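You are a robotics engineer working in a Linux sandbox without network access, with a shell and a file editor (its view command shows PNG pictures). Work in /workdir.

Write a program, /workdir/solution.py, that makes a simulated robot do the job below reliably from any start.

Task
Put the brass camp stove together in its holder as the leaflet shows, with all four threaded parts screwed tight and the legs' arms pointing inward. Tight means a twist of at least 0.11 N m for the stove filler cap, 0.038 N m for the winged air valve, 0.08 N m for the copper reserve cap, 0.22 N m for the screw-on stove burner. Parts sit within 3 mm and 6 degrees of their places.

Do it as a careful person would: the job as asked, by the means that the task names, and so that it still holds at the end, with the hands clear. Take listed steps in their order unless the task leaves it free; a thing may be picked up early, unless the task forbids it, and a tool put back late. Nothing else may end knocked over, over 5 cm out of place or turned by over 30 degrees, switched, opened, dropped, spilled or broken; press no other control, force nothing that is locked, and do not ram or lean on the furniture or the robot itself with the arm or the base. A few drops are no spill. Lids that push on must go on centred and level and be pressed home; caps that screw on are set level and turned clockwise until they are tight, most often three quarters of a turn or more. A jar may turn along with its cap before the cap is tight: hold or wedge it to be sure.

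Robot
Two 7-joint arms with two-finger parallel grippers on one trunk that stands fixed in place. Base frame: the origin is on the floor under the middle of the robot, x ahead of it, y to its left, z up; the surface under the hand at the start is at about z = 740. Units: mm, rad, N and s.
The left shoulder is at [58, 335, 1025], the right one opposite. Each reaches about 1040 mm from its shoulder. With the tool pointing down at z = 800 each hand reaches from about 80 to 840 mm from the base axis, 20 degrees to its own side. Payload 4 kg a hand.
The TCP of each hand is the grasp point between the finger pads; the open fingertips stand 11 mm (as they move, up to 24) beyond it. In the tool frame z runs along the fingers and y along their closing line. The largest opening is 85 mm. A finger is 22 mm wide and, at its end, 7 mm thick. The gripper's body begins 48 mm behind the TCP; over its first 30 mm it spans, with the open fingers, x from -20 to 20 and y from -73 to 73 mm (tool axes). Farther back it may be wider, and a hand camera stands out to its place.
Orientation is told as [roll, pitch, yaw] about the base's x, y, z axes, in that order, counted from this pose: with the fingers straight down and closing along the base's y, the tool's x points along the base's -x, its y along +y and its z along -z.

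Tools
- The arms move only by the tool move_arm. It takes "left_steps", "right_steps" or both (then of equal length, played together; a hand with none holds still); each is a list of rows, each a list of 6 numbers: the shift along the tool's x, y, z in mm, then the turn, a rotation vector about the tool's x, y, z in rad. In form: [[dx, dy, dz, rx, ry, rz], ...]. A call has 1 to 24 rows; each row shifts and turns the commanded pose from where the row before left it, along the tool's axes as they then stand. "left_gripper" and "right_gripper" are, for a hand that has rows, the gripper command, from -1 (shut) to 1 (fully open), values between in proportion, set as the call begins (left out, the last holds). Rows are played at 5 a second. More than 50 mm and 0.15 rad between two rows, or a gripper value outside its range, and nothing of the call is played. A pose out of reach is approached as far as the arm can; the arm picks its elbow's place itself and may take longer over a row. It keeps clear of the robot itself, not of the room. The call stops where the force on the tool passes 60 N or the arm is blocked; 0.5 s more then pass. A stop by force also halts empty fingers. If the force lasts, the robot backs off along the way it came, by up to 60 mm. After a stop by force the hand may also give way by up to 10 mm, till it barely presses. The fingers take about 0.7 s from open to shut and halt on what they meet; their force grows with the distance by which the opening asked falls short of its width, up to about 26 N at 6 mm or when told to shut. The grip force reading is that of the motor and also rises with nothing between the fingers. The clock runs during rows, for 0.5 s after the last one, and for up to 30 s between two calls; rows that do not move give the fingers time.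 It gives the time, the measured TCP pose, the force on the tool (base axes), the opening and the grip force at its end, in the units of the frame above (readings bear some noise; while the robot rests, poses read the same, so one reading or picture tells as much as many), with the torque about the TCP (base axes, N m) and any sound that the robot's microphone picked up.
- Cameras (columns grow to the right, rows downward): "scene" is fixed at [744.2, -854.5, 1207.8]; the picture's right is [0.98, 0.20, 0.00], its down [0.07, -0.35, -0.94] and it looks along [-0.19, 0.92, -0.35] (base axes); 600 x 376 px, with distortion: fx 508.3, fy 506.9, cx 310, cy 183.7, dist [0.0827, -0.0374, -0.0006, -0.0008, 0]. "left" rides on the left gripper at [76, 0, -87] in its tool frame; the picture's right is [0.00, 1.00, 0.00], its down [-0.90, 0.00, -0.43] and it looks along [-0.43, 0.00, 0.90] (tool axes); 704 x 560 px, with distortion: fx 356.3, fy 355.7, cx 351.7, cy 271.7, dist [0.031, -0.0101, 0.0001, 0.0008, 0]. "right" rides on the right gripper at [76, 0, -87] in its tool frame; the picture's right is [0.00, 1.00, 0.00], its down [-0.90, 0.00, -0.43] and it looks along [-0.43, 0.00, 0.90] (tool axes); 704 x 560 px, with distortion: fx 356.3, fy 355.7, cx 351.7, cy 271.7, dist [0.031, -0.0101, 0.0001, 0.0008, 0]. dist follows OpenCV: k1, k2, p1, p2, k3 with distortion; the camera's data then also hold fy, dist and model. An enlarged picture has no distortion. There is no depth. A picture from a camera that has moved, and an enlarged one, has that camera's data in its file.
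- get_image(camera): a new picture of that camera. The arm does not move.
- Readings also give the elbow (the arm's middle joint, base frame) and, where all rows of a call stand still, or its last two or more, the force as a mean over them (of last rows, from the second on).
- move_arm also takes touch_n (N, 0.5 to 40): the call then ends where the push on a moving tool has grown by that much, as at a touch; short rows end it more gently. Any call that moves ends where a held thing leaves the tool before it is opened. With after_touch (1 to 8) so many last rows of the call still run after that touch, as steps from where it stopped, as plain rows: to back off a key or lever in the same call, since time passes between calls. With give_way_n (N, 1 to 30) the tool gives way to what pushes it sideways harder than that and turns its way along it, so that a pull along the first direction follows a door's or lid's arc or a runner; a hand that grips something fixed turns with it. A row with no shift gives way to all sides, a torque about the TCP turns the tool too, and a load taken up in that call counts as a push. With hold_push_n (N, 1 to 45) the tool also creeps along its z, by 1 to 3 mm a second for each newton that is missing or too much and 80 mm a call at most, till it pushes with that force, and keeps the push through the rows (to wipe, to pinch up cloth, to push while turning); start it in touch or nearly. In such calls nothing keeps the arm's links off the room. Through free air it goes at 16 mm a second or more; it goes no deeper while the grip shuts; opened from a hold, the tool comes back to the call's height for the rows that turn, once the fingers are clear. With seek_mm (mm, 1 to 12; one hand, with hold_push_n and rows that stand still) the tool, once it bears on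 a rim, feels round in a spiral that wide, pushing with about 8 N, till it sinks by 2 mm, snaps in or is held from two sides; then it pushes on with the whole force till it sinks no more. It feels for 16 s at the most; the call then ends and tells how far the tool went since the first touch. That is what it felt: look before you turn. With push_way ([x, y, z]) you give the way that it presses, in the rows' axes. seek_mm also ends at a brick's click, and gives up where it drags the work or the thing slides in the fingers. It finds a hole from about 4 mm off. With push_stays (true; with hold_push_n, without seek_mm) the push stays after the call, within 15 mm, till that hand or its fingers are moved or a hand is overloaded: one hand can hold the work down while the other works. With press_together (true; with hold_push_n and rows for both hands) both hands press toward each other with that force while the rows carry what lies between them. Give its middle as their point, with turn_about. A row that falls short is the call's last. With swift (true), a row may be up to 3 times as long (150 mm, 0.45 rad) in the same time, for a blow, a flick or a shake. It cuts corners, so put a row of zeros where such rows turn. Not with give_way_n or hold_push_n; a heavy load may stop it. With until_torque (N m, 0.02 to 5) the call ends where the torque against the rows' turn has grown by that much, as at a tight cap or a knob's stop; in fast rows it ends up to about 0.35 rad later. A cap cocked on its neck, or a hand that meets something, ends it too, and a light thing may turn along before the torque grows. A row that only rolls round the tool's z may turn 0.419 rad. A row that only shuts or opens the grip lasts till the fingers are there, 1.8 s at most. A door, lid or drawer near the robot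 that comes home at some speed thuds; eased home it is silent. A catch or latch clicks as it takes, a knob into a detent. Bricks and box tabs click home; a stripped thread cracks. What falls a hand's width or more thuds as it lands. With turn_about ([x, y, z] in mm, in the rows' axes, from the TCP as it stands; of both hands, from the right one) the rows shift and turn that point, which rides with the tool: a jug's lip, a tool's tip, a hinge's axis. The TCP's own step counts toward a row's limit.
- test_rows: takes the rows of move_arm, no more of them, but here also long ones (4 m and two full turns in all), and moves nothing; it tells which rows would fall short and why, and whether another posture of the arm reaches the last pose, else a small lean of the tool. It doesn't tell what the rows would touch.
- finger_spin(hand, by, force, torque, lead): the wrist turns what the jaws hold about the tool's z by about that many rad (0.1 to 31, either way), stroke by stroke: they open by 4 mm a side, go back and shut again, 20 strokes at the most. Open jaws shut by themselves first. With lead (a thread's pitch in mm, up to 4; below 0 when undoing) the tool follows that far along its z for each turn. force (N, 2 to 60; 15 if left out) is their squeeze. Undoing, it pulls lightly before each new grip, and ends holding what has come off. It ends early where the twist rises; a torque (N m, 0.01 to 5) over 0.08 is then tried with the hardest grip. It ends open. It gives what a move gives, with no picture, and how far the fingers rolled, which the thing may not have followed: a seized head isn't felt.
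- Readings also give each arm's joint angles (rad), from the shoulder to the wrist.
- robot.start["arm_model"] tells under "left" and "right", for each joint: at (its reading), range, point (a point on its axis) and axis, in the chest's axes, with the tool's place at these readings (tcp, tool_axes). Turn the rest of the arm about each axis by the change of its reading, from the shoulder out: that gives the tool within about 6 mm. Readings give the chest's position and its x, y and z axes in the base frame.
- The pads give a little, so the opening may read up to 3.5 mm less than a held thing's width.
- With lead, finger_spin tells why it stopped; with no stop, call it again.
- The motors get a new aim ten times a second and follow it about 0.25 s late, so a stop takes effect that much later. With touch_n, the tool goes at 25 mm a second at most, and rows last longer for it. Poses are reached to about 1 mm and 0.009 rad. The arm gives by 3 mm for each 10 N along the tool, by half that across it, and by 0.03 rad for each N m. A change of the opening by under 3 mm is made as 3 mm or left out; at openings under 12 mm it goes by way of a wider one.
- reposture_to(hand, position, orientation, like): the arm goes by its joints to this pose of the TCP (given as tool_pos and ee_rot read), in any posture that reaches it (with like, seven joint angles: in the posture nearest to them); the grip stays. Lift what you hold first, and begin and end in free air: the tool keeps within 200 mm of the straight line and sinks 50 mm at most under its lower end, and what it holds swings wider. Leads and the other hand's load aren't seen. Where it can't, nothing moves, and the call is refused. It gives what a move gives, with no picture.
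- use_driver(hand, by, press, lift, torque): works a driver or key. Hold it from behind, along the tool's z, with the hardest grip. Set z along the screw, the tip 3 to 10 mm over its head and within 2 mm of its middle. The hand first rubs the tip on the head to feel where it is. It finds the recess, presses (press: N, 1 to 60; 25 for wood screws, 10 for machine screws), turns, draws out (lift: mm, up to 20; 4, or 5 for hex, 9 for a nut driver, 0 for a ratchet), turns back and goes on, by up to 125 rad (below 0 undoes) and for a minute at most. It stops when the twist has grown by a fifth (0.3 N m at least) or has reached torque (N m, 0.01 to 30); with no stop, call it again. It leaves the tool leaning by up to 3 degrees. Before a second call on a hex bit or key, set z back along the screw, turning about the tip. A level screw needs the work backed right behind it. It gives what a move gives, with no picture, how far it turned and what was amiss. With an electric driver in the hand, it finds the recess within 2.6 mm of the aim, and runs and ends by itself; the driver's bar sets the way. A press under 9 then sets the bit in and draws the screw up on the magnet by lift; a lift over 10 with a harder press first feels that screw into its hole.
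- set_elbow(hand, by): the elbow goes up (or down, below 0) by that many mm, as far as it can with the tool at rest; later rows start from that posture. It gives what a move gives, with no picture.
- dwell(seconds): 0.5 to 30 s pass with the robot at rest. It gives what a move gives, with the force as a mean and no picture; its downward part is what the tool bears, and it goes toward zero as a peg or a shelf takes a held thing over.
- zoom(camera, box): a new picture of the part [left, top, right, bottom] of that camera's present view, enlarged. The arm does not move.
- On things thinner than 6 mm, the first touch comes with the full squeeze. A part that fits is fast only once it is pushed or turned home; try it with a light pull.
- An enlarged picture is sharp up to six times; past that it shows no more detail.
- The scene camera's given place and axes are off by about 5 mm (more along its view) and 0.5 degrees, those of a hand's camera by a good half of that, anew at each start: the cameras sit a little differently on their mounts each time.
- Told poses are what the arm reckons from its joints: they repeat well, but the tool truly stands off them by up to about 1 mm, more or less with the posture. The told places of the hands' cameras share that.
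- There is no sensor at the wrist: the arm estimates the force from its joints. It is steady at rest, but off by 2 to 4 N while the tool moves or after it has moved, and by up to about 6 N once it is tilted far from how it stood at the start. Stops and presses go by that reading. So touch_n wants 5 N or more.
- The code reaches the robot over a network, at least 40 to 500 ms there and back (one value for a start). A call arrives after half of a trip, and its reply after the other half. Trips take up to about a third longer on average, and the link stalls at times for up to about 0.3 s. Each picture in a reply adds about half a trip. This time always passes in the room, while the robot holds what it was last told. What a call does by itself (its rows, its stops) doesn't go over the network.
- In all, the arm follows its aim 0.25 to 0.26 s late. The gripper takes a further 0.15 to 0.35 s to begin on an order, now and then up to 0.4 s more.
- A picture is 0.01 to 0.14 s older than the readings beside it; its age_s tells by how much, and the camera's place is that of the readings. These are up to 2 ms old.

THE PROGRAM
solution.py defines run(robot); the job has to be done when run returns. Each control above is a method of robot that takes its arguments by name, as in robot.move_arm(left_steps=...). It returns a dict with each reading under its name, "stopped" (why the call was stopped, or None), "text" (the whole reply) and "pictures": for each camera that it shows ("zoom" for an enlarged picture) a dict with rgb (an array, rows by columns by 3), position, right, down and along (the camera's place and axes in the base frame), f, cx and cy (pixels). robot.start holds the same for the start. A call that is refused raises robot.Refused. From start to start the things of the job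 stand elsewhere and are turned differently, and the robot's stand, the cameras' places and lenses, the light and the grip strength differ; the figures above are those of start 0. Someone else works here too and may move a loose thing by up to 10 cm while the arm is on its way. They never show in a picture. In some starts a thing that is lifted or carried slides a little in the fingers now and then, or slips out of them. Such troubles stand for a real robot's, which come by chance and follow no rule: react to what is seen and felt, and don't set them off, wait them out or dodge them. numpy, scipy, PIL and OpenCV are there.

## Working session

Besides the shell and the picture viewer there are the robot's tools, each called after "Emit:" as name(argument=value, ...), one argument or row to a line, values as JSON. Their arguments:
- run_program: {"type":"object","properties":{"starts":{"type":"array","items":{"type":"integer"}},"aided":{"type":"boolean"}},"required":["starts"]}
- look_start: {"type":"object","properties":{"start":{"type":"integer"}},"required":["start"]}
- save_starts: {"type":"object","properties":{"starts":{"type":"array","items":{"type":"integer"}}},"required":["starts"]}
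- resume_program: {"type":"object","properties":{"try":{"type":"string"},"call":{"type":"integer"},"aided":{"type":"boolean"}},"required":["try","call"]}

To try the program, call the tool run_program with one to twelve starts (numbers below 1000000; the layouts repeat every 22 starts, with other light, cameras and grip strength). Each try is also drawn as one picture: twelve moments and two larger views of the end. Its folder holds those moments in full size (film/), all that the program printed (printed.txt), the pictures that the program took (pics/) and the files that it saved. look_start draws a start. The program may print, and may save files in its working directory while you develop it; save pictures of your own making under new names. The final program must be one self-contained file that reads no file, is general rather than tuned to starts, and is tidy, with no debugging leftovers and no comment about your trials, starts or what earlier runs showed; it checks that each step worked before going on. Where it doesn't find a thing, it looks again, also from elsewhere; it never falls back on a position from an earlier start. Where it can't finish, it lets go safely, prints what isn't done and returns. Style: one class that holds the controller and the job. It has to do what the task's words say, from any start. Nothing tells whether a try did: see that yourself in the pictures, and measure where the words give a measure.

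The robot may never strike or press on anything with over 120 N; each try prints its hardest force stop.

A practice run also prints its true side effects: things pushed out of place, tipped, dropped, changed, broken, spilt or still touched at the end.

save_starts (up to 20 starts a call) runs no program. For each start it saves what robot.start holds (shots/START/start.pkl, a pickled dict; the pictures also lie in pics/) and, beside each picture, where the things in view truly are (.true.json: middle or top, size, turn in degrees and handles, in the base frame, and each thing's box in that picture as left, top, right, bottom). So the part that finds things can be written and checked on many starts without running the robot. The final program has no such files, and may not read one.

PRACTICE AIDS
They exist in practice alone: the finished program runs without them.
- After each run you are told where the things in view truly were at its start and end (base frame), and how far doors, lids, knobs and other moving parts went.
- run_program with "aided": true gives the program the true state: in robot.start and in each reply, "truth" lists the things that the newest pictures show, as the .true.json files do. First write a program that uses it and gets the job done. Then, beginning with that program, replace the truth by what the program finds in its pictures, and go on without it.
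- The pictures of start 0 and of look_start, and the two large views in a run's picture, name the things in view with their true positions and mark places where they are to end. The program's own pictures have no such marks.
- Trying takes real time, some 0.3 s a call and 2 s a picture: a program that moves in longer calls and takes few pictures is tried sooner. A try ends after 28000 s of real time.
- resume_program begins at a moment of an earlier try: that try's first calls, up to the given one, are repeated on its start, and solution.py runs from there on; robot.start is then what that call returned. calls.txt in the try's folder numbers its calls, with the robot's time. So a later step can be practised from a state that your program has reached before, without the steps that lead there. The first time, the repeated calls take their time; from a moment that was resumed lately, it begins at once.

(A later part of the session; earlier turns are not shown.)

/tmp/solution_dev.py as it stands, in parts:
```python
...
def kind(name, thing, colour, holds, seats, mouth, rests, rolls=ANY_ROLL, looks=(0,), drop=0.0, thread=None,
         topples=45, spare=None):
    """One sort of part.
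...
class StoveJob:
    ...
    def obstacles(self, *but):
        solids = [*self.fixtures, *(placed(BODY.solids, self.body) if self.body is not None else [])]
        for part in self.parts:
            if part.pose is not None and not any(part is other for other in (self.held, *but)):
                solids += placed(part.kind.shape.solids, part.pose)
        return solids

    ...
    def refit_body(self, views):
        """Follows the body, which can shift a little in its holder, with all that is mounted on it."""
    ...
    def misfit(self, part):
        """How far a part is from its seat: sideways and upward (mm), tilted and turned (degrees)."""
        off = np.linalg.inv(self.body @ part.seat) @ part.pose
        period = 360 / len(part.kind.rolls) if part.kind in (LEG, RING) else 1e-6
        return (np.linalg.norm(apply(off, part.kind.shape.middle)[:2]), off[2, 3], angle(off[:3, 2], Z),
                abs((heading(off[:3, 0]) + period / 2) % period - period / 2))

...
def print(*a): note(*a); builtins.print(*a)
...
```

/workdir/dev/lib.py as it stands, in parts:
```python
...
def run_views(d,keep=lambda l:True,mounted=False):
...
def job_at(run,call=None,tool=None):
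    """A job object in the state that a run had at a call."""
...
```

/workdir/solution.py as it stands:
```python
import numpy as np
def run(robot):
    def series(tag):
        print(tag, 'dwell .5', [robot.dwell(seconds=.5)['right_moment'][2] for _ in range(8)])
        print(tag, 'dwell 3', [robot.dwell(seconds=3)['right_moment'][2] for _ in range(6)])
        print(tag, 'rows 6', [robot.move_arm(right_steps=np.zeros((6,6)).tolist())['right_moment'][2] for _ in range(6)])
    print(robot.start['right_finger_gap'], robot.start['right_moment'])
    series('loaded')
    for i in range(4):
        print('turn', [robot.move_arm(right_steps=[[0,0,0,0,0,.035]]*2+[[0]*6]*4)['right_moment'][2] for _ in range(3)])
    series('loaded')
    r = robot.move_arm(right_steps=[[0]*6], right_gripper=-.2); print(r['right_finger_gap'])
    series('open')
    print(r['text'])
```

```bash
cd /workdir; cp /tmp/solution_dev.py solution.py; ls runs/025_start11 | head -20; for r in runs/025_*; do echo $r; awk '/== /{p=$4} /misfit/{ if (p ~ /wind|leg|pot|inner|outer|spirit/) {match($0,/misfit \[[^]]*\]/); printf "%s%s ", substr(p,1,2), substr($0,RSTART+7,RLENGTH-7)} } END{print ""}' $r/log.txt; grep review $r/log.txt | sed 's/array//g' | cut -c1-220; done
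```

```text
calls.txt
film
film.png
log.pkl
log.txt
pics
printed.txt
solution.py
states.pkl
runs/025_start11
sp[ 1.3 -0.5  0.1  0. ] in[ 0.2 -0.4  1.5  0. ] ou[ 0.2 -0.7  1.1  0. ] wi[ 0.6 -0.8  0.6  0. ] le[ 1.  -1.   0.5  0.2] le[ 1.2 -0.5  1.4  0. ] le[ 1.3 -1.4  0.7  0.3] po[ 0.7 -0.5  0.5  0.3] 
1016  1836 review [([ 1.1, -1.3,  2.6,  0. ]), ([2.3, 0.2, 0.3, 6.2]), ([1.5, 0.4, 1.5, 1.4]), ([ 0.7, -1.4,  1.2,  3.7]), ([ 0.8, -0.4,  0.8,  1.2])]
runs/025_start15
sp[ 1.  -0.7  0.5  0. ] in[ 0.4 -1.   1.3  0. ] ou[ 0.7 -0.1  0.9  0. ] wi[ 1.1 -0.6  0.2  0. ] le[ 0.4 -0.2  0.7  0.4] le[ 0.8 -0.2  1.2  0.8] le[1.5 0.4 1.3 0.7] po[ 1.6 -1.   0.7  0. ] 
 879  1449 review [([ 1.4, -1.1,  0.5,  0. ]), ([ 1.5, -2.6,  2.2,  0.9]), ([ 1. , -2. ,  0.9,  3.3]), ([ 0.3, -0.9,  0.9,  0.1]), ([ 2.2, -1. ,  0.8,  0.2])]
runs/025_start16
sp[ 0.4 -0.4  0.1  0. ] in[ 0.9 -0.2  1.2  0. ] ou[ 0.7 -0.4  0.7  0. ] wi[ 0.2 -0.5  0.1  0. ] le[ 1.3 -0.1  1.2  0.5] le[0.7 0.3 0.9 1.7] le[ 1.1 -0.1  1.1  0.6] po[ 2.1 -0.9  0.5  0.2] 
 918  1650 review [([ 0.5, -0.5,  0.3,  0. ]), ([ 0.7, -0.2,  0.5,  0.7]), ([ 0.8, -0. ,  0.9,  2.7]), ([1.1, 0.2, 0.8, 1.1]), ([ 2. , -0.9,  0.6,  0.4])]
runs/025_start17
sp[ 0.5 -0.   0.2  0. ] in[0.6 0.  0.1 0. ] ou[ 0.6 -0.1  0.7  0. ] wi[0.9 0.3 0.1 0. ] le[ 0.5 -0.1  0.1  0. ] le[ 1.1 -0.3  1.5  0.2] le[1.2 0.3 1.2 0.1] po[ 0.5 -1.6  0.2  0.1] 
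 890  1353 review [([ 1. , -1.4,  0.5,  0. ]), ([ 0.7, -1.1,  0.1,  0.3]), ([ 1. , -1.4,  1.1,  0.9]), ([ 0.9, -1. ,  1.1,  0.4]), ([ 0.4, -1.6,  0.2,  0.1])]
runs/025_start18
sp[ 1.  -0.4  0.8  0. ] in[0.4 0.1 1.3 0. ] ou[ 0.7 -0.1  1.3  0. ] wi[ 0.6 -0.5  0.1  0. ] le[1.2 0.1 1.2 0.4] le[1.3 0.2 1.1 0. ] le[0.7 0.3 0.9 0.4] po[ 1.8 -0.7  0.4  0.2] 
 968  1516 review [([ 0.2, -0.7,  0.7,  0. ]), ([ 1.4, -0.7,  1.1,  0.3]), ([ 1.2, -0.1,  0.9,  2.9]), ([ 0.7, -0.3,  1. ,  0.1]), ([ 2.7, -0.6,  0.5,  0. ])]
runs/025_start19
sp[ 0.3 -0.3  1.   0. ] in[ 0.9 -0.4  1.5  0. ] ou[ 0.5 -0.3  0.5  0. ] wi[ 0.4 -0.6  0.1  0. ] le[ 0.7 -0.2  0.4  0.6] le[0.4 0.  0.4 2.2] 
runs/025_start25
sp[ 0.9 -0.2  1.3  0. ] in[ 0.4 -0.1  0.5  0. ] ou[ 0.8 -0.3  0.5  0. ] wi[ 0.4 -0.3  0.   0. ] le[0.8 0.  1.  0.1] le[1.1 0.1 1.1 0. ] le[ 1.  -0.8  0.8  0.8] po[ 0.8 -0.7  0.4  0.3] 
1087  1857 review [([ 0.6, -0.7,  0.4,  0. ]), ([ 0.5, -0.1,  0.7,  0.8]), ([ 0.9, -0.4,  1. ,  0.8]), ([ 1.3, -1. ,  1.4,  3.6]), ([ 1. , -0.9,  0.6,  0.2])]
runs/025_start26
sp[ 0.7 -0.5  0.7  0. ] in[ 0.8 -0.5  1.   0. ] ou[ 0.6 -0.7  0.5  0. ] wi[ 0.4 -0.6  0.2  0. ] le[ 1.3 -0.2  1.2  0.1] le[ 1.  -0.3  1.1  0.1] le[ 1.2 -0.8  0.7  0.5] po[ 1.1 -0.7  0.5  0.4] 
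1009  1634 review [([ 0.3, -0.2,  0.1,  0. ]), ([ 1.3, -0.1,  1.2,  0.3]), ([ 1.2, -0.2,  1.1,  0.6]), ([ 0.7, -0.5,  1.1,  0.2]), ([ 0.7, -0.8,  0.6,  0.3])]
runs/025_start28
sp[ 1.1 -0.3  1.1  0. ] in[0.5 0.3 1.9 0. ] ou[0.2 0.3 1.  0. ] wi[ 1.2 -0.4  0.1  0. ] le[ 0.9 -0.   0.8  0.6] le[0.6 0.6 0.1 0. ] le[ 0.5 -0.1  0.9  0.7] po[ 0.6 -0.6  0.5  0. ] 
 939  1573 review [([ 0.8, -0.2,  0.1,  0. ]), ([ 0.4, -0.4,  0.7,  1.3]), ([0.5, 0.2, 0.8, 0.4]), ([ 0.7, -0.6,  0.6,  2.8]), ([ 1.1, -0.6,  0.5,  0.2])]
runs/025_start35
sp[ 0.9 -0.4  1.   0. ] in[0.4 0.1 1.  0. ] ou[0.9 0.1 0.3 0. ] wi[ 0.7 -0.6  0.1  0. ] le[0.7 0.2 0.8 0.1] le[0.8 0.2 1.  0.8] le[ 0.9 -1.9  1.7  0.3] po[ 2.  -0.4  1.   0.1] 
1073  2059 review [([ 1.1, -0.3,  0.4,  0. ]), ([ 0.5, -4.5,  1.1,  0.2]), ([1.3, 0.4, 1.3, 0.8]), ([ 0.5, -1.5,  0.9,  0.1]), ([ 1.6, -0.4,  1.1,  0.2])]
runs/025_start36
sp[ 0.5 -0.4  1.1  0. ] in[ 0.3 -0.2  0.2  0. ] ou[ 1.2 -0.3  0.5  0. ] wi[ 1.5 -0.3  0.1  0. ] le[ 1.4 -0.4  1.1  0.1] le[0.5 0.2 0.3 0.6] le[ 0.6 -0.7  2.5  0.6] po[ 0.2 -0.4  0.5  0.5] 
 996  1582 review [([ 1.9, -0.2,  0.1,  0. ]), ([1.1, 0. , 1. , 5.5]), ([ 0.4, -0.1,  0.4,  0.5]), ([ 0.6, -0.4,  1.1,  0.3]), ([ 0.7, -0.6,  0.4,  0.4])]
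runs/025_start7
sp[ 0.8 -0.4  2.   0. ] in[0.4 0.  1.4 0. ] ou[ 0.9 -0.7  0.5  0. ] wi[ 0.5 -1.1  0.3  0. ] le[ 2.  -0.4  2.3  0.5] le[ 0.6 -0.3  0.8  0.8] le[ 1.3 -0.2  1.   0.1] po[ 0.6 -1.1  0.7  0.5] 
1026  1884 review [([ 0.7, -1.8,  1.2,  0. ]), ([ 1. , -0.1,  1.1,  0. ]), ([ 0.6, -0.5,  0.6,  0.1]), ([ 1.4, -1. ,  1. ,  0.6]), ([ 0.8, -1.2,  0.7,  0.5])]
```

```bash
cd /workdir; cat src/40_vision.py | sed -n 1,260p
```

```text
# ---------------------------------------------------------------- finding shapes in pictures

CELL = 2.5


def make_view(picture, screen=()):
    """A picture ready for measuring; screen holds the solids of the hand that may be in it."""
    u, _, v = np.linalg.svd(np.c_[picture["right"], picture["down"], picture["along"]])
    levels = [cv2.GaussianBlur(np.log(picture["rgb"].astype(np.float32) + 20), (0, 0), .6)]
    for _ in range(4):
        levels.append(cv2.pyrDown(levels[-1]))
    return Record(pose=frame(picture["position"], u @ v), levels=levels, maps={}, white=np.zeros(3), screen=screen,
                  f=np.array([picture["f"], picture.get("fy", picture["f"])]),
                  centre=np.array([picture["cx"], picture["cy"]]), bend=picture.get("dist", (0, 0))[:2],
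                  size=np.array(picture["rgb"].shape[1::-1]))


def project(view, points):
    p = (points - view.pose[:3, 3]) @ view.pose[:3, :3]
    flat = p[..., :2] / np.maximum(p[..., 2:], 1)
    r2 = np.minimum((flat * flat).sum(-1, keepdims=True), 2)
    return flat * (1 + view.bend[0] * r2 + view.bend[1] * r2 * r2) * view.f + view.centre


def shows(view, points, others=()):
    """Tells for each point whether it lies in the picture with nothing before it."""
    uv = project(view, points)
    seen = ((uv > 3) & (uv < view.size - 4)).all(1)
    if seen.any():
        seen[seen] = ~hidden([*view.screen, *others], points[seen], view.pose[:3, 3])
    return seen


def pixel_size(view, point):
    return max((point - view.pose[:3, 3]) @ view.pose[:3, 2], 50) / view.f[0]


def level_for(view, point, millimetres):
    return int(np.clip(np.log2(millimetres / pixel_size(view, point)) + .3, 0, 4))


def sample(image, uv):
    grid = uv.reshape(-1, uv.shape[-2], 2).astype(np.float32)
    values = cv2.remap(image, grid, None, cv2.INTER_LINEAR, borderMode=cv2.BORDER_REPLICATE)
    return values.reshape(*uv.shape[:-1], -1)


def in_the_way(view, point, size, solids):
    """Those solids that stand near the line of sight to a thing of this size."""
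    line = point + np.linspace(0, 1, 16)[:, None] * unit(view.pose[:3, 3] - point) * 240
    return [s for s in solids if distance([s], line).min() < size + 10]


def visible_outline(thing, pose, view, others):
    points, across = outline(thing, pose, view.pose[:3, 3])
    seen = shows(view, points + unit(view.pose[:3, 3] - points) * 2.5, others) if len(points) else []
    return points[seen], across[seen]


def edges_near(view, points, across, step):
    """Offsets and strengths of the picture's edges on short lines across the given edge points."""
    middle = points.mean(0)
    step = max(step, .75 * pixel_size(view, middle))
    level = level_for(view, middle, step)
    along = np.cross(unit(view.pose[:3, 3] - points), across)
    k = np.arange(-9, 10)
    uv = project(view, points)
    du, dv = (project(view, points + way * step) - uv for way in (across, along))
    grid = uv[:, None, None] + k[:, None, None] * du[:, None, None] + np.arange(-2, 3)[:, None] * dv[:, None, None]
    values = sample(view.levels[level], grid.reshape(len(points), -1, 2) / 2 ** level)
    values = values.reshape(len(points), len(k), 5, 3).mean(2)
    slope = np.linalg.norm(values[:, 2:] - values[:, :-2], axis=-1)
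    a, b, c = slope[:, 1:-3], slope[:, 2:-2], slope[:, 3:-1]
    rise = np.maximum(b - np.minimum(slope[:, :-4], slope[:, 4:]), 0) * ((b >= a) & (b > c))
    offsets = (k[3:-3] + np.clip(.5 * (a - c) / np.minimum(a - 2 * b + c, -1e-6), -.5, .5)) * step
    return offsets, rise ** 2 / (rise ** 2 + .06 ** 2), step


def fit(thing, pose, views, freedom, steps, others=(), axes=np.eye(3), swell=.1):
    """Moves a shape until its edges lie on those in the pictures.

    freedom is how far it may be off: three shifts (mm) and three turns (degrees), in the given axes;
    swell is how much wider or narrower than it is the shape may look.
    The result tells the share of its edges that were found, and their surplus over those that were not.
    """
    stiff = (np.r_[np.array(freedom) * np.repeat([1, np.pi / 180], 3), swell] + 1e-5) ** -2
    size = np.linalg.norm(thing.points - thing.middle, axis=1).max()
    blocks = [in_the_way(view, apply(pose, thing.middle), size, others) for view in views]
    moved = np.zeros(7)
    for step in steps:
        middle = apply(pose, thing.middle)
        rows = []
        for view, block in zip(views, blocks):
            points, across = visible_outline(thing, pose, view, block)
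            if len(points) > 5:
                offsets, strengths, used = edges_near(view, points, across, step)
                rows.append(np.c_[across @ axes, np.cross(points - middle, across) @ axes, np.ones(len(points)),
                                  np.full(len(points), used), offsets, strengths])
        if not rows:
            return Record(pose=pose, share=0.0, surplus=0.0, count=0)
        rates, used, offsets, strengths = np.split(np.vstack(rows), [7, 8, 21], axis=1)
        change = np.zeros(7)
        for width in (2.4, 1.8, 1.4, 1.1, 1.0):
            pull = strengths * np.exp(-.5 * ((offsets - (rates @ change)[:, None]) / (width * used)) ** 2)
            total = pull.sum(1)
            weight = total / (total + .15) / (4 * used[:, 0] ** 2)
            aim = (pull * offsets).sum(1) / (total + 1e-9)
            change = np.linalg.solve(rates.T @ (rates * weight[:, None]) + np.diag(stiff),
                                     rates.T @ (weight * aim) - stiff * moved)
        moved[:6] += change[:6]
        turn = Rotation.from_rotvec(axes @ change[3:6]).as_matrix()
        pose = frame(middle + axes @ change[:3], turn) @ frame(-middle) @ pose
    found = pull.max(1)
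    return Record(pose=pose, share=float(found.mean()), surplus=float((found - .4).sum()), count=len(found))


def edge_maps(view, level):
    """For eight directions, how much each pixel looks like an edge across that direction."""
    if level not in view.maps:
        gx, gy = (cv2.Sobel(view.levels[level], -1, *order) / 4 for order in ((1, 0), (0, 1)))
        xx, xy, yy = (gx * gx).sum(2), (gx * gy).sum(2), (gy * gy).sum(2)
        power = xx + yy + 1e-9
        maps = [((xx * c * c + 2 * xy * c * s + yy * s * s) / power) ** 4 * power / (power + .12 ** 2)
                for c, s in ((np.cos(at), np.sin(at)) for at in np.arange(8) * np.pi / 8)]
        view.maps[level] = np.pad(255 * np.array(maps), ((0, 0), (1, 1), (1, 1)), constant_values=50).astype(np.uint8)
    return view.maps[level]


def search(thing, poses, shifts, views, grain, others=(), keep=4):
    """Tries each pose with each shift and gives the best few; grain is the spacing of the shifts."""
    middle = apply(poses[0], thing.middle) + shifts.mean(0)
    size = np.linalg.norm(thing.points - thing.middle, axis=1).max()
    blocks = [in_the_way(view, middle, size, others) for view in views]
    ranked = []
    for pose in poses:
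        total, weight = np.zeros(len(shifts)), .3
        for view, block in zip(views, blocks):
            points, across = outline(thing, pose, view.pose[:3, 3])
            every = max(1, len(points) // 70)
            points, across = points[::every], across[::every]
            seen = shows(view, points + unit(view.pose[:3, 3] - points) * (2.5 + 2 * grain), block)
            if seen.sum() < 6:
                continue
            points, across = points[seen], across[seen]
            level = level_for(view, middle, grain * .7)
            maps = edge_maps(view, level)
            way = project(view, points + across) - project(view, points)
            bins = np.round(np.arctan2(way[:, 1], way[:, 0]) * 8 / np.pi).astype(int) % 8
            uv = np.clip(project(view, points + shifts[:, None]) / 2 ** level + 1.5, 0,
                         np.array(maps.shape[:0:-1]) - 1).astype(int)
            total += maps[bins, uv[..., 1], uv[..., 0]].sum(1) / 255 / len(seen)
            weight += seen.mean()
        ranked.append((total.max() / weight, shifted(pose, shifts[total.argmax()])))
    ranked.sort(key=lambda entry: -entry[0])
    return [Record(pose=pose, share=share) for share, pose in ranked[:keep]]


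def colours(view, points, millimetres):
    """Log colours at the points, with the camera's cast taken out."""
    level = level_for(view, points.mean(0), millimetres)
    uv = project(view, points) / 2 ** level
    rows = np.resize(uv, (-(-len(uv) // 500), 500, 2))
    return sample(view.levels[level], rows).reshape(-1, 3)[:len(uv)] - view.white


def greyest(logs):
    """The middle colour of the greyer half of these."""
    strength = np.linalg.norm(logs - logs.mean(1, keepdims=True), axis=1)
    return np.median(logs[strength <= np.median(strength)], axis=0)


def likeness(colour, logs):
    """How well log colours, counted from the table's grey, suit a material: from 0 to 1."""
    def above(value, limit, soft):
        return 1 / (1 + np.exp(np.clip((limit - value) / soft, -30, 30)))

    red, yellow, light = logs[:, 0] - logs[:, 1], logs[:, 1] - logs[:, 2], logs.mean(1)
    gold, warmth = yellow - 1.5 * red, red + yellow
    return {"brass": lambda: above(gold, .12, .025) * above(yellow, .25, .04),
            "copper": lambda: above(-gold, .2, .03) * above(red, .2, .03),
            "black": lambda: above(-light, .45, .06) * above(-warmth, -.15, .04),
            "steel": lambda: above(-abs(gold), -.16, .025) * above(-warmth, -.55, .06),
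            "wood": lambda: above(warmth, .22, .04) * above(-abs(gold), -.14, .025),
            "green": lambda: above(-red, .15, .03),
            "paper": lambda: above(light, .12, .04) * above(-warmth, -.18, .04)}[colour]()


def vote(colour, points, views, millimetres, others=()):
    """How well each point shows a material in those pictures that see it, and how many do."""
    total, count = np.zeros(len(points)), np.zeros(len(points))
    for view in views:
        seen = shows(view, points, others)
        if seen.any():
            total[seen] += likeness(colour, colours(view, points[seen], millimetres))
            count += seen
    return total, count


def tint(thing, colour, pose, views, others=()):
    """The share of a thing that shows its colour."""
    total, count = vote(colour, apply(pose, thing.core), views, 1, others)
    return total.sum() / (count.sum() + 3)


def peaks(scores, places, apart, count):
    """Indices of the best places that lie so far apart."""
    scores, found = scores.copy(), []
    while len(found) < count and scores.max(initial=0) > 0:
        found.append(scores.argmax())
        scores[np.linalg.norm(places - places[found[-1]], axis=1) < apart] = 0
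    return found


def find_large(thing, colour, base, views, others=(), tries=5):
    """A thing that stands level with its origin at this height, anywhere before the robot."""
    xs, ys = np.arange(100, 1200, 10.0), np.arange(-650, 650, 10.0)
    places, maps = lattice(xs, ys), {}
    layers = np.round(thing.core[:, 2] / 25) * 25
    for layer in set(layers):
        points = places + Z * (base + layer)
        total, count = vote(colour, points, views, 6, others)
        maps[layer] = (total / (count + 1) * (distance(others, points) > 0)).reshape(len(xs), -1)
    scores = []
    for yaw in range(0, 360, 10):
        cells = np.round(apply(turned(Z, yaw), thing.core)[:, :2] / 10).astype(int)
        scores.append(sum(np.roll(maps[layer], -cell, (0, 1)) for layer, cell in zip(layers, cells)).ravel())
    found, scores = [], np.array(scores)
    for at in peaks(scores.max(0), places, 80, tries):
        poses = [frame(places[at] + Z * base) @ turned(Z, yaw) for yaw in range(0, 360, 6)]
        found += search(thing, poses, lattice(spread(66, 6), spread(66, 6)), views, 7, others, 3)
    fits = [fit(thing, each.pose, views, (12, 12, 0, 0, 0, 6), (4, 3, 2, 1.5, 1.5), others) for each in found]
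    for each in fits:
        each.score = each.share * each.count / (each.count + len(thing.edges) / 4) \
            * tint(thing, colour, each.pose, views, others) ** .5
    return sorted(fits, key=lambda each: -each.score)


def mount_by_fingers(views, mount):
    """A hand camera's pose in the tool frame, as far as its pictures of the fully open fingers tell."""
    half, tip = FULL_OPENING / 2, fingertip(FULL_OPENING)
    side = [(11, tip - PAD_LENGTH), *((8 + 3 * x, tip - 3 + 3 * z) for x, z, _ in circle(12)[:4])]
    side += [(-x, z) for x, z in reversed(side)]
    fingers = shape([prism(side, at, at + 7, pose=turned(X, 90)) for at in (half, -half - 7)], 1)
    views = [Record(**{**vars(view), "pose": mount, "screen": ()}) for view in views]
    found = search(fingers, [np.eye(4)], lattice(spread(12, 1.5), spread(12, 1.5), spread(18, 3)) @ mount[:3, :3].T,
                   views, 1.5)[0]
    return np.linalg.inv(fit(fingers, found.pose, views, (3, 3, 5, .4, .4, .4), (1.5, 1, .6, .4, .3, .3)).pose) @ mount


def calibrate(views, body, by_fingers):
    """The body's pose and a hand camera's pose in the tool frame, from its pictures of the body from many sides."""
    marks, tips = lattice((-60, 60), (-60, 60), (50, 90)), lattice([0], (-45, 45))
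    fits = [fit(BODY, body, [view], (6, 6, 6, 1, 1, 2), (2.5, 1.8, 1.2, .8, .5, .4, .3)) for view in views]
    seen = [project(view, apply(found.pose, marks)) for view, found in zip(views, fits)]

    def unpack(x):
        mount = CAMERA @ frame(x[4:7], Rotation.from_rotvec(x[7:] / 500).as_matrix())
        for view in views:
```

```bash
cd /workdir; cat dev/lib.py; sed -n 260,463p src/40_vision.py; sed -n 316,375p src/50_job.py
```

```text
import glob,pickle,json,sys,time
for _f in sorted(glob.glob('/workdir/src/[0-8]*.py')): exec(compile(open(_f).read(),_f,'exec'))
np.set_printoptions(precision=2,suppress=True,linewidth=170)
def load(f): return pickle.load(open(f,'rb'))
def rgb_of(view): return (255*np.clip((np.exp(view.levels[0])-20)/255,0,1)**.7).astype(np.uint8)
def draw(view,P,col=(0,255,255),im=None):
    if im is None: im=rgb_of(view).copy()
    for u,v in project(view,P):
        if abs(u)<3000 and abs(v)<3000: cv2.circle(im,(int(u*16),int(v*16)),12,col,-1,cv2.LINE_AA,4)
    return im
def save(f,im): cv2.imwrite(f,im[...,::-1])
def tile(ims,cols,w):
    h=int(w*.8); ims=[cv2.resize(i,(w,h),interpolation=cv2.INTER_AREA) for i in ims]; ims+=[0*ims[0]]*(-len(ims)%cols)
    return np.vstack([np.hstack(ims[i:i+cols]) for i in range(0,len(ims),cols)])
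def truths(s):
    T=[]
    for c in ['scene','left','right']:
        for t in json.load(open(f'/workdir/shots/{s}/pics/000_{c}.true.json'))['things']:
            if not any(t['name']==u['name'] and t['centre']==u['centre'] for u in T): T.append(t)
    return T
NAMES = {'stove filler cap': FILLER, 'copper reserve cap': RESERVE, 'winged air valve': VALVE, 'spirit cup': CUP,
         'screw-on stove burner': BURNER, 'inner flame cap': INNER, 'black outer flame cap': OUTER,
         'stove windshield': WINDSHIELD, 'stove leg': LEG, 'iron pot ring': RING}
RUNS={s:f'/workdir/runs/011_start{s}' for s in (1,5,7,11,13,14,15,16)}; RUNS[0]='/workdir/runs/010_start0'
def picture(f):
    j=json.load(open(f[:-4]+'.json')); j={k:(np.array(v) if isinstance(v,list) else v) for k,v in j.items()}
    j['rgb']=cv2.imread(f)[...,::-1].copy(); return j
def run_views(d,keep=lambda l:True,mounted=False):
    L=load(d+'/log.pkl'); F=sorted(glob.glob(d+'/pics/*_zoom.png'),key=lambda f:int(f.split('/')[-1].split('_')[0]))[-len(L):]; out=[]
    for i,(l,f) in enumerate(zip(L,F)):
        l['index']=i
        if keep(l):
            v=make_view(picture(f),placed(hand_solids(l['opening']),l['tool'])); v.camera=v.hand=l.get('camera',l['hand'])
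            v.told=v.pose; v.carrier=shifted(l['tool'],-l['offset']) if v.camera!='scene' else np.eye(4)
            if mounted: v.pose=shifted(v.told if abs(l['mount'][:3,3]).max()<60 else v.carrier,l['offset'])@l['mount']; v.white=l['white']
            v.tag=l['tag']; v.tool=l['tool']; v.log=l; out.append(v)
    return out
def start_views(d):
    return [make_view(picture(f'{d}/pics/000_{c}.png')) for c in ('scene','left','right')]
CAL=load('/workdir/dev/cal.pkl')
def calibrated(s,keep):
    V=run_views(RUNS[s],keep)
    for v in V: v.pose=v.told@CAL[s][1][v.hand]
    return V
def true_fixtures(s):
    out=placed(BODY.solids+HOLDER.solids,CAL[s][0])
    for t in load(RUNS[s]+'/truth.pkl'):
        P=frame((*t['centre'][:2],TABLE))@turned(Z,t['yaw']); k={'stove leaflet':LEAFLET,'stove frame board':RACK,'stove burner board':BOARD}.get(t['name'])
        if k: out+=placed(k.solids+(BOARD_FITTINGS.solids if k is BOARD else RACK_FITTINGS.solids if k is RACK else []),P)
    return out
def whiten(V,body):
    ring=apply(body,[(r*np.cos(a),r*np.sin(a),-9) for r in (130,160,190) for a in np.arange(0,6.28,.1)])
    for h in set(v.hand for v in V):
        W=[v for v in V if v.hand==h]
        for v in W: v.white=np.zeros(3)
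        w=greyest(np.vstack([colours(v,ring,2)[shows(v,ring,placed(BODY.solids[:1],body))] for v in W]))
        for v in W: v.white=w
def job_at(run,call=None,tool=None):
    """A job object in the state that a run had at a call."""
    SS=load(f'/workdir/runs/{run}/states.pkl'); call=max(c for c in SS if call is None or c<=call); S=SS[call]
    job=StoveJob.__new__(StoveJob); job.held=None; job.call_no=call
    job.parts=[Record(kind=kind,seat=kind.seats[ORDER[:i].count(kind)]) for i,kind in enumerate(ORDER)]
    for k,v in S.items():
        if k not in ('parts','held','fixtures'): setattr(job,k,v)
    job.fixtures=[Record(**s) for s in S['fixtures']]
    for p,d in zip(job.parts,S['parts']): vars(p).update({k:v for k,v in d.items() if k!='seat'})
    L=[l for l in load(f'/workdir/runs/{run}/log.pkl') if l['call']<=call and l['hand']==job.hand]
    job._tool=L[-1]['tool']; job._open=L[-1]['opening']; job.tool=lambda:job._tool; job.opening=lambda:job._open
    return job
        for view in views:
            view.pose = view.carrier @ mount
        return frame((*body[:2, 3] + x[1:3], BODY_FOOT + x[3]), body[:3, :3]) @ turned(Z, x[0]), mount

    def misses(x):
        pose, mount = unpack(x)
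        points = apply(pose, marks)
        off_tips = (apply(np.linalg.inv(mount), tips) - apply(np.linalg.inv(by_fingers), tips)) * [3, 3, 1.2]
        off_body = [(project(view, points) - uv).ravel() * pixel_size(view, points[0]) * found.share
                    for view, found, uv in zip(views, fits, seen)]
        return np.concatenate([x[3:] / [2, 6, 6, 6, 3, 3, 3], off_tips.ravel(), *off_body])

    return unpack(optimize.least_squares(misses, np.zeros(10), loss="soft_l1", f_scale=.5).x)


def lying(kind, rests, step):
    """Turns that tilt and roll a part as listed and point it every way, about step degrees apart."""
    turns = []
    for tilt, roll in rests:
        count = int(360 * np.sin(np.radians(tilt)) / step)
        ways = np.arange(count) * 360 / count if count else kind.looks
        turns += [turned(Z, way) @ turned(Y, tilt) @ turned(Z, roll) @ frame(-kind.shape.middle) for way in ways]
    return turns


def best_fits(kind, found, views, grain, others):
    """Fits a part from each of these finds; the fits that explain most come first."""
    freedom = [2 * grain] * 3 + [np.degrees(3 * grain / kind.size)] * 3
    fits = [fit(kind.shape, each.pose, views, freedom, grain * np.array([.6, .45, .3, .2, .15]), others)
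            for each in found]
    for each in fits:
        each.tint = tint(kind.shape, kind.colour, each.pose, views, others)
        each.score = each.share * each.count / (each.count + len(kind.shape.edges) / 8) * min(1, .2 + 1.3 * each.tint)
        each.score *= max(1 - 2 * (heights(kind, each.pose, others) < -.5 - grain).mean(), .4)
    return sorted(fits, key=lambda each: -each.score)


def closest_fit(kind, pose, views, others):
    """The pose of a part in close pictures: as expected if that fits well, else any way it may lie there."""
    pose = shifted(pose, Z * max(-np.percentile(heights(kind, pose, others), 10), 0))
    found = best_fits(kind, [Record(pose=pose)], views, 2, others)
    shifts = lattice(spread(12, 2), spread(12, 2), spread(6, 2))
    middle = frame(apply(pose, kind.shape.middle))
    leaning = [(tilt, roll) for tilt in np.linspace(0, 180, 9)[1:-1] for roll in (kind.looks if kind is VALVE else [0])]
    for rests, step in ((kind.rests, np.clip(340 / kind.size, 5, 22)), (leaning, 22)):
        if found[0].score < .5:
            poses = [middle @ turn for turn in lying(kind, rests, step)]
            found += best_fits(kind, search(kind.shape, poses, shifts, views, 2, others, 5), views, 2, others)
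            found.sort(key=lambda each: -each.score)
    best, lead = found[0], 1
    if kind in (RESERVE, INNER, OUTER, CUP, WINDSHIELD):
        flipped = Record(pose=best.pose @ frame(2 * kind.shape.middle) @ turned(X, 180))
        both = [best, *best_fits(kind, [flipped], views, 2, others)]
        signs = [right_way_round(kind, each, views, others) for each in both]
        best, lead = both[np.argmax(signs)], np.ptp(signs)
    best.sure = lead > .12
    return best


def right_way_round(kind, found, views, others):
    """How much speaks for a fit of a round part, against the same fit end for end."""
    if kind is CUP:
        return found.share + .04 * found.pose[2, 2]
    if kind is WINDSHIELD:
        return 1.5 * holes_below(found.pose, views, others)
    return mouth_below(kind, found.pose, views, others)


def mouth_below(kind, pose, views, others):
    """How much the pictures speak for a cap's mouth being at the lower end of this pose, not at the upper one."""
    total, out = 0.0, circle(36)
    for view, (z, way) in itertools.product(views, ((0, -1), (2 * kind.shape.middle[2], 1))):
        points = apply(pose, out * kind.shape.solids[0].bore + Z * z)
        sights = unit(view.pose[:3, 3] - points)
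        facing = way * sights @ pose[:3, 2]
        seen = (facing > .1) & shows(view, points + way * pose[:3, 2], others)
        if seen.sum() > 5:
            across = unit(np.cross(np.cross(out, Z) @ pose[:3, :3].T, sights))
            offsets, strengths, step = edges_near(view, points[seen], across[seen], .35)
            rim = (strengths * np.exp(-(offsets / step) ** 2 / 8)).max(1)
            total -= way * facing[seen] @ (rim - .5) / len(points)
    return total


def holes_below(pose, views, others):
    """How much the windshield's wall looks perforated near its lower end."""
    changes = [0.0]
    for view, radius, height in itertools.product(views, (27.2, 29.3), (9, 11, 16, 18)):
        points = apply(pose, circle(120) * radius + Z * height)
        seen = shows(view, points, [*others, *placed(WINDSHIELD.shape.solids, pose)])
        light = colours(view, points, .5).mean(1)
        changes += list(abs(light - np.roll(light, 2))[seen & np.roll(seen, 2)])
    return np.percentile(changes, 85)


def held_fit(kind, tool, in_hand, views, others):
    """The pose of a part between the fingers, where it can only slide and turn along the pads."""
    fine = fit(kind.shape, tool @ in_hand, views, (1, .3, 2, .5, 3, 1), (1.2, .8, .5, .3, .25), others, tool[:3, :3])
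    poses = [tool @ turned(Y, pivot) @ in_hand for pivot in spread(24, min(6, 200 / kind.size))]
    shifts = lattice(spread(10, 2), [0], spread(14, 2)) @ tool[:3, :3].T
    slid = [fit(kind.shape, each.pose, views, (3, .3, 3, .5, 5, 1), (1.5, 1, .6, .3, .25), others, tool[:3, :3])
            for each in search(kind.shape, poses, shifts, views, 2, others, 2)]
    best = max(slid, key=lambda each: each.surplus)
    return best if best.share > max(1.15 * fine.share, .33) and best.surplus > fine.surplus else fine


def squeezed(planned, actual):
    """A part's pose in the hand once the pads have centred it as planned; along the pads it stays as it was."""
    off = np.linalg.inv(planned) @ actual
    planned = planned @ turned(Z, heading(off[:3, 0] + np.cross(off[:3, 1], Z)))
    off = actual @ np.linalg.inv(planned)
    return frame(off[:3, 3] * [1, 0, 1]) @ turned(Y, np.degrees(turn_between(np.eye(4), off)[1])) @ planned


def ground(solids, places):
    """The places, set down on the highest wide top under each."""
    places = np.c_[places[:, :2], np.full(len(places), TABLE)]
    for s in solids:
        if s.radius > 100 and s.pose[2, 2] > .99 and s.z[1] - s.z[0] < 20:
            top = s.pose[2, 3] + s.z[1]
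            places[(distance([s], places * [1, 1, 0] + Z * (top - .5)) < 0) & (places[:, 2] < top), 2] = top
    return places


def heights(kind, pose, solids):
    """How high the points of a part lie over the tops under them."""
    points = apply(pose, kind.shape.points)
    return (points - ground(solids, points))[:, 2]


def standing_out(image, mask):
    """How far each cell's colour is from the usual one near it; cells at the mask's rim are not judged."""
    filled = np.where(mask[..., None], image, np.median(image[mask], axis=0))
    usual = cv2.medianBlur(np.clip(filled * 80 + 128.5, 0, 255).astype(np.uint8), 39) / 80 - 1.6
    return np.where(cv2.erode(mask.astype(np.uint8), np.ones((5, 5))), np.linalg.norm(image - usual, axis=2), np.inf)


def chart(views, middle, reach, solids):
    """A map of the flat tops round a place: what each picture shows there and how much that stands out in all."""
    axis = spread(reach, CELL)
    places = ground(solids, middle + lattice(axis, axis)).reshape(len(axis), -1, 3)
    odd, layers = np.full(places.shape[:2], np.inf), []
    for view in views:
        seen = shows(view, places.reshape(-1, 3) + Z, solids).reshape(odd.shape)
        if seen.any():
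            image = np.zeros(places.shape, np.float32)
            image[seen] = colours(view, places[seen], CELL * .7)
            layers.append((seen, image[seen]))
            for top in set(places[seen, 2]):
                odd = np.minimum(odd, standing_out(image, seen & (places[..., 2] == top)))
    return Record(views=views, places=places, layers=layers, odd=np.where(odd < 9, np.clip(odd / .25, 0, 1), .4))


def coloured(area, colour):
    """How well each cell of a chart shows a material."""
    total, count = np.zeros(area.odd.shape), np.full(area.odd.shape, .3)
    for seen, logs in area.layers:
        total[seen] += likeness(colour, logs)
        count += seen
    return total / count


def heaps(area):
    """Solids round the heaps of green cloth in a charted area."""
    cloth = cv2.morphologyEx((coloured(area, "green") > .55).astype(np.uint8), cv2.MORPH_OPEN, np.ones((5, 5)))
    count, labels = cv2.connectedComponents(cloth)
    patches = [area.places[labels == label, :2] for label in range(1, count)]
    return [prism(cells[spatial.ConvexHull(cells).vertices], TABLE, TABLE + 130) for cells in patches if len(cells) > 200]


def beyond(corners, points):
    """How far each point lies outside the corners' convex outline, seen from above."""
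    walls = spatial.ConvexHull(corners[:, :2]).equations
    return (points[..., :2] @ walls[:, :2].T + walls[:, 2]).max(-1)


def footprint(kind, turn):
    """A filter for a chart that answers to a part's outline with nothing round it."""
    axis = spread(kind.size + 16, CELL)
    away = beyond(apply(turn, kind.shape.points), lattice(axis, axis)).reshape(len(axis), -1)
    inside, halo = away < 1, (away > 6) & (away < 14)
    return inside / inside.sum() - .6 * halo / halo.sum()


def hunt(kind, area, marks, others):
    """The likeliest poses of a part that rests somewhere in a charted area, one for each place."""
    filled = [Record(**{**vars(s), "bore": 0}) for s in others]
    free = np.minimum(*(distance(filled, area.places + Z * height) for height in (7, 16))) > 3
    near_kit = np.interp(beyond(marks, area.places), (60, 140), (1, .4))
    signs = coloured(area, kind.colour) * (.15 + area.odd) * free * near_kit
    turns = lying(kind, kind.rests, np.clip(400 / kind.size, 6, 24))
    turns = [shifted(turn, -Z * apply(turn, kind.shape.points)[:, 2].min()) for turn in turns]
    lure = np.max([cv2.filter2D(signs, -1, footprint(kind, turn)) for turn in turns], axis=0).ravel()
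    places, found = area.places.reshape(-1, 3), []
    shifts = lattice(*[spread(min(6 + kind.size / 3, 21), 3)] * 2, (0, 4, 9))
    for at in peaks(lure, places, min(kind.size + 8, 32), 20 if kind.colour == "steel" else 6):
        views = [view for view in area.views if shows(view, places[at, None] + Z * 10)[0]]
        if views and lure[at] > .25 * lure.max():
            poses = [shifted(turn, places[at]) for turn in turns]
            best = best_fits(kind, search(kind.shape, poses, shifts, views, 3, others, 3), views, 3, others)[0]
            best.promise = best.score * lure[at] ** .5 * (distance(filled, apply(best.pose, kind.shape.core)) > 0).mean()
            found.append(best)
    middles = np.array([apply(each.pose, kind.shape.middle) for each in found])
    return [found[at] for at in peaks(np.array([each.promise for each in found]), middles, 15, 4)]
        return found

    def refit_held(self, views):
        """Measures how the held part sits between the fingers."""
        part, tool = self.held, self.tool()
        found = held_fit(part.kind, tool, part.in_hand, views, self.obstacles())
        if found.share > .25:
            part.in_hand = np.linalg.inv(tool) @ found.pose
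        return found

    # ------------------------------------------------------------ handling

    def arms(self, part):
        """What the planning has to know of each arm: where it starts, what speaks against it and where it failed."""
        arms = []
        for hand in SIDES:
            failures = [pose for other, pose in part.failures if other == hand]
            start = self.tool() if hand == self.hand else attitude(0, 0, part.pose[:3, 3] + Z * 100)
            arms.append(Record(hand=hand, start=start, failures=failures, extra=8 * (hand != self.hand) + 4 * len(failures)))
        return arms

    def plan(self, part, solids, detour=18):
        """The next move of a part: onto its seat, else to where it can be taken better. None if there is none."""
        kind, arms, pose = part.kind, self.arms(part), grounded(part.kind, part.pose, self.fixtures)
        seat = seat_goal(kind, self.body @ part.seat)
        move = plan_move(arms, kind, pose, [(seat, 80 if pose[2, 2] > .8 else 34)], solids)
        spots = [] if move else free_spots(kind, self.body, self.marks, solids)
        aside = [(aside_goal(arms, kind, spots, solids, detour), 400)] if len(spots) else []
        return move or plan_move(arms, kind, pose, [*aside, (seat, 400)], solids)

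    def reach_for(self, part, tool, opening):
        """Brings the open fingers round a part, after a last look at it, and gives the corrected tool pose."""
        kind = part.kind
        self.grip(min(opening, self.opening()))
        self.travel(tool @ BACK)
        self.grip(opening)
        view = self.look(apply(part.pose, kind.shape.middle), kind.size + 14)
        found = fit(kind.shape, part.pose, [view], (2, 2, .6, .3, .3, 2 * (len(kind.rolls) < 7 or part.pose[2, 2] < .9)),
                    (1.2, .8, .5, .3, .25), self.obstacles(part))
        if found.share < .25 or gap_between(found.pose, part.pose) > 4:
            raise RuntimeError("it is no longer where it was")
        tool, part.pose = found.pose @ np.linalg.inv(part.pose) @ tool, found.pose
        self.play([tool @ frame((0, 0, -30))], 10)
        self.play([tool], 4, touch_n=7)
        if gap_between(self.tool(), tool) > 3:
            self.play([tool @ BACK], 15)
            raise RuntimeError("the fingers met something on the way to it")
        self.settle(tool)
        return tool

    def pick(self, part, move):
        """Takes hold of a part and lifts it; a leg is first stood upright, lest it jam in its hole."""
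        self.use(move.hand)
        part.pose = grounded(part.kind, part.pose, self.fixtures)
        tool = self.reach_for(part, move.tool, move.width + 2 * move.gap)
        tips = apply(tool, lattice((-11, 11), (-move.width / 2, move.width / 2), [fingertip(move.width)]))
        if move.width < 30 and (tips - ground(self.fixtures, tips))[:, 2].min() < 2:
            if self.play([shifted(tool, -Z * 5)], .7, touch_n=5):
                self.play([shifted(self.tool(), Z * 1.2)])
        self.grip(0)
```

```bash
cd /workdir; export OMP_NUM_THREADS=1 OPENBLAS_NUM_THREADS=1; cat > /tmp/rev.py <<'EOF'
exec(open('/workdir/dev/lib.py').read())
import os
for d in sorted(glob.glob('/workdir/runs/025_*')):
    V=run_views(d,lambda l:l['tag']=='review',True)
    if not V: continue
    job=job_at(os.path.basename(d)); l=V[-1].log; job.body=l['body']
    for p,q in zip(job.parts,l['parts']): p.pose=q; p.done=True
    job.refit_body(V)
    out=[]
    for p in job.parts[7:]:
        f=fit(p.kind.shape,p.pose,V,(1,1,.5,1,1,1.5),(.8,.5,.4),job.obstacles(p)); old=p.pose; p.pose=f.pose
        out.append('%s %.2f'%(np.array(job.misfit(p)).round(1),f.share)); p.pose=old
    print(d[-7:],' '.join(out))
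EOF
python /tmp/rev.py
```

```text
start11 [ 0.8 -1.8  2.3  0. ] 0.51 [ 1.3 -0.8  0.8  2.8] 0.43 [ 1.8 -0.4  1.5  0.4] 0.48 [ 0.7 -1.3  1.5  1.4] 0.44 [ 1.4 -1.1  0.7  0.7] 0.49
start15 [ 1.  -1.3  0.9  0. ] 0.56 [ 1.1 -0.8  1.3  0.4] 0.59 [ 0.9 -0.8  1.   0.8] 0.60 [0.7 0.2 1.2 0.4] 0.61 [ 2.1 -1.1  0.8  0.1] 0.63
start16 [ 0.5 -0.7  0.1  0. ] 0.65 [ 0.6 -0.4  0.5  0.3] 0.65 [0.7 0.3 1.  2.3] 0.66 [1.1 0.  0.8 0.9] 0.72 [ 2.  -1.   0.6  0.3] 0.62
start17 [ 1.1 -1.6  0.6  0. ] 0.58 [ 0.6 -1.2  0.1  0.2] 0.66 [ 1.1 -0.8  1.3  1. ] 0.68 [ 1.  -0.9  1.   0.2] 0.64 [ 0.5 -1.8  0.2  0.1] 0.74
start18 [ 0.4 -1.1  0.6  0. ] 0.62 [ 0.9 -0.5  1.2  0.9] 0.69 [ 0.8 -0.5  1.   0.7] 0.63 [ 0.6 -0.2  0.9  0.3] 0.65 [ 2.1 -1.   0.5  0. ] 0.68
start25 [ 0.9 -0.7  0.3  0. ] 0.60 [ 0.7 -0.3  0.7  0.7] 0.58 [ 0.8 -0.4  1.1  0.6] 0.64 [ 1.3 -0.8  1.3  1.3] 0.70 [ 1.  -0.9  0.6  0.2] 0.63
start26 [ 0.3 -0.4  0.1  0. ] 0.75 [ 1.4 -0.2  1.2  0.2] 0.74 [ 1.4 -0.3  1.2  0.5] 0.69 [ 0.7 -0.7  1.   0.1] 0.69 [ 0.9 -0.9  0.6  0.3] 0.70
start28 [ 0.9 -0.2  0.2  0. ] 0.65 [ 0.4 -0.5  0.7  1.1] 0.67 [0.4 0.3 0.7 0.4] 0.64 [ 0.7 -0.2  0.6  2. ] 0.67 [ 1.1 -0.6  0.5  0.1] 0.68
start35 [ 1.4 -0.4  0.4  0. ] 0.78 [1.1 0.4 1.2 0.6] 0.64 [1.3 0.3 1.3 0.8] 0.76 [ 0.2 -1.3  1.   0. ] 0.63 [ 1.8 -0.4  1.1  0.1] 0.74
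start36 [ 2.2 -0.1  0.1  0. ] 0.71 [ 1.5 -0.1  0.9  0.4] 0.65 [ 0.8 -0.2  0.5  0.4] 0.65 [ 0.3 -0.6  1.1  0.2] 0.66 [ 0.4 -0.6  0.5  0.5] 0.73
_start7 [ 0.6 -1.7  1.1  0. ] 0.55 [ 2.6 -0.8  2.4  0.9] 0.47 [ 0.6 -0.6  0.6  0.4] 0.68 [ 1.3 -0.4  1.1  0.2] 0.64 [ 0.7 -1.3  0.7  0.5] 0.65
```

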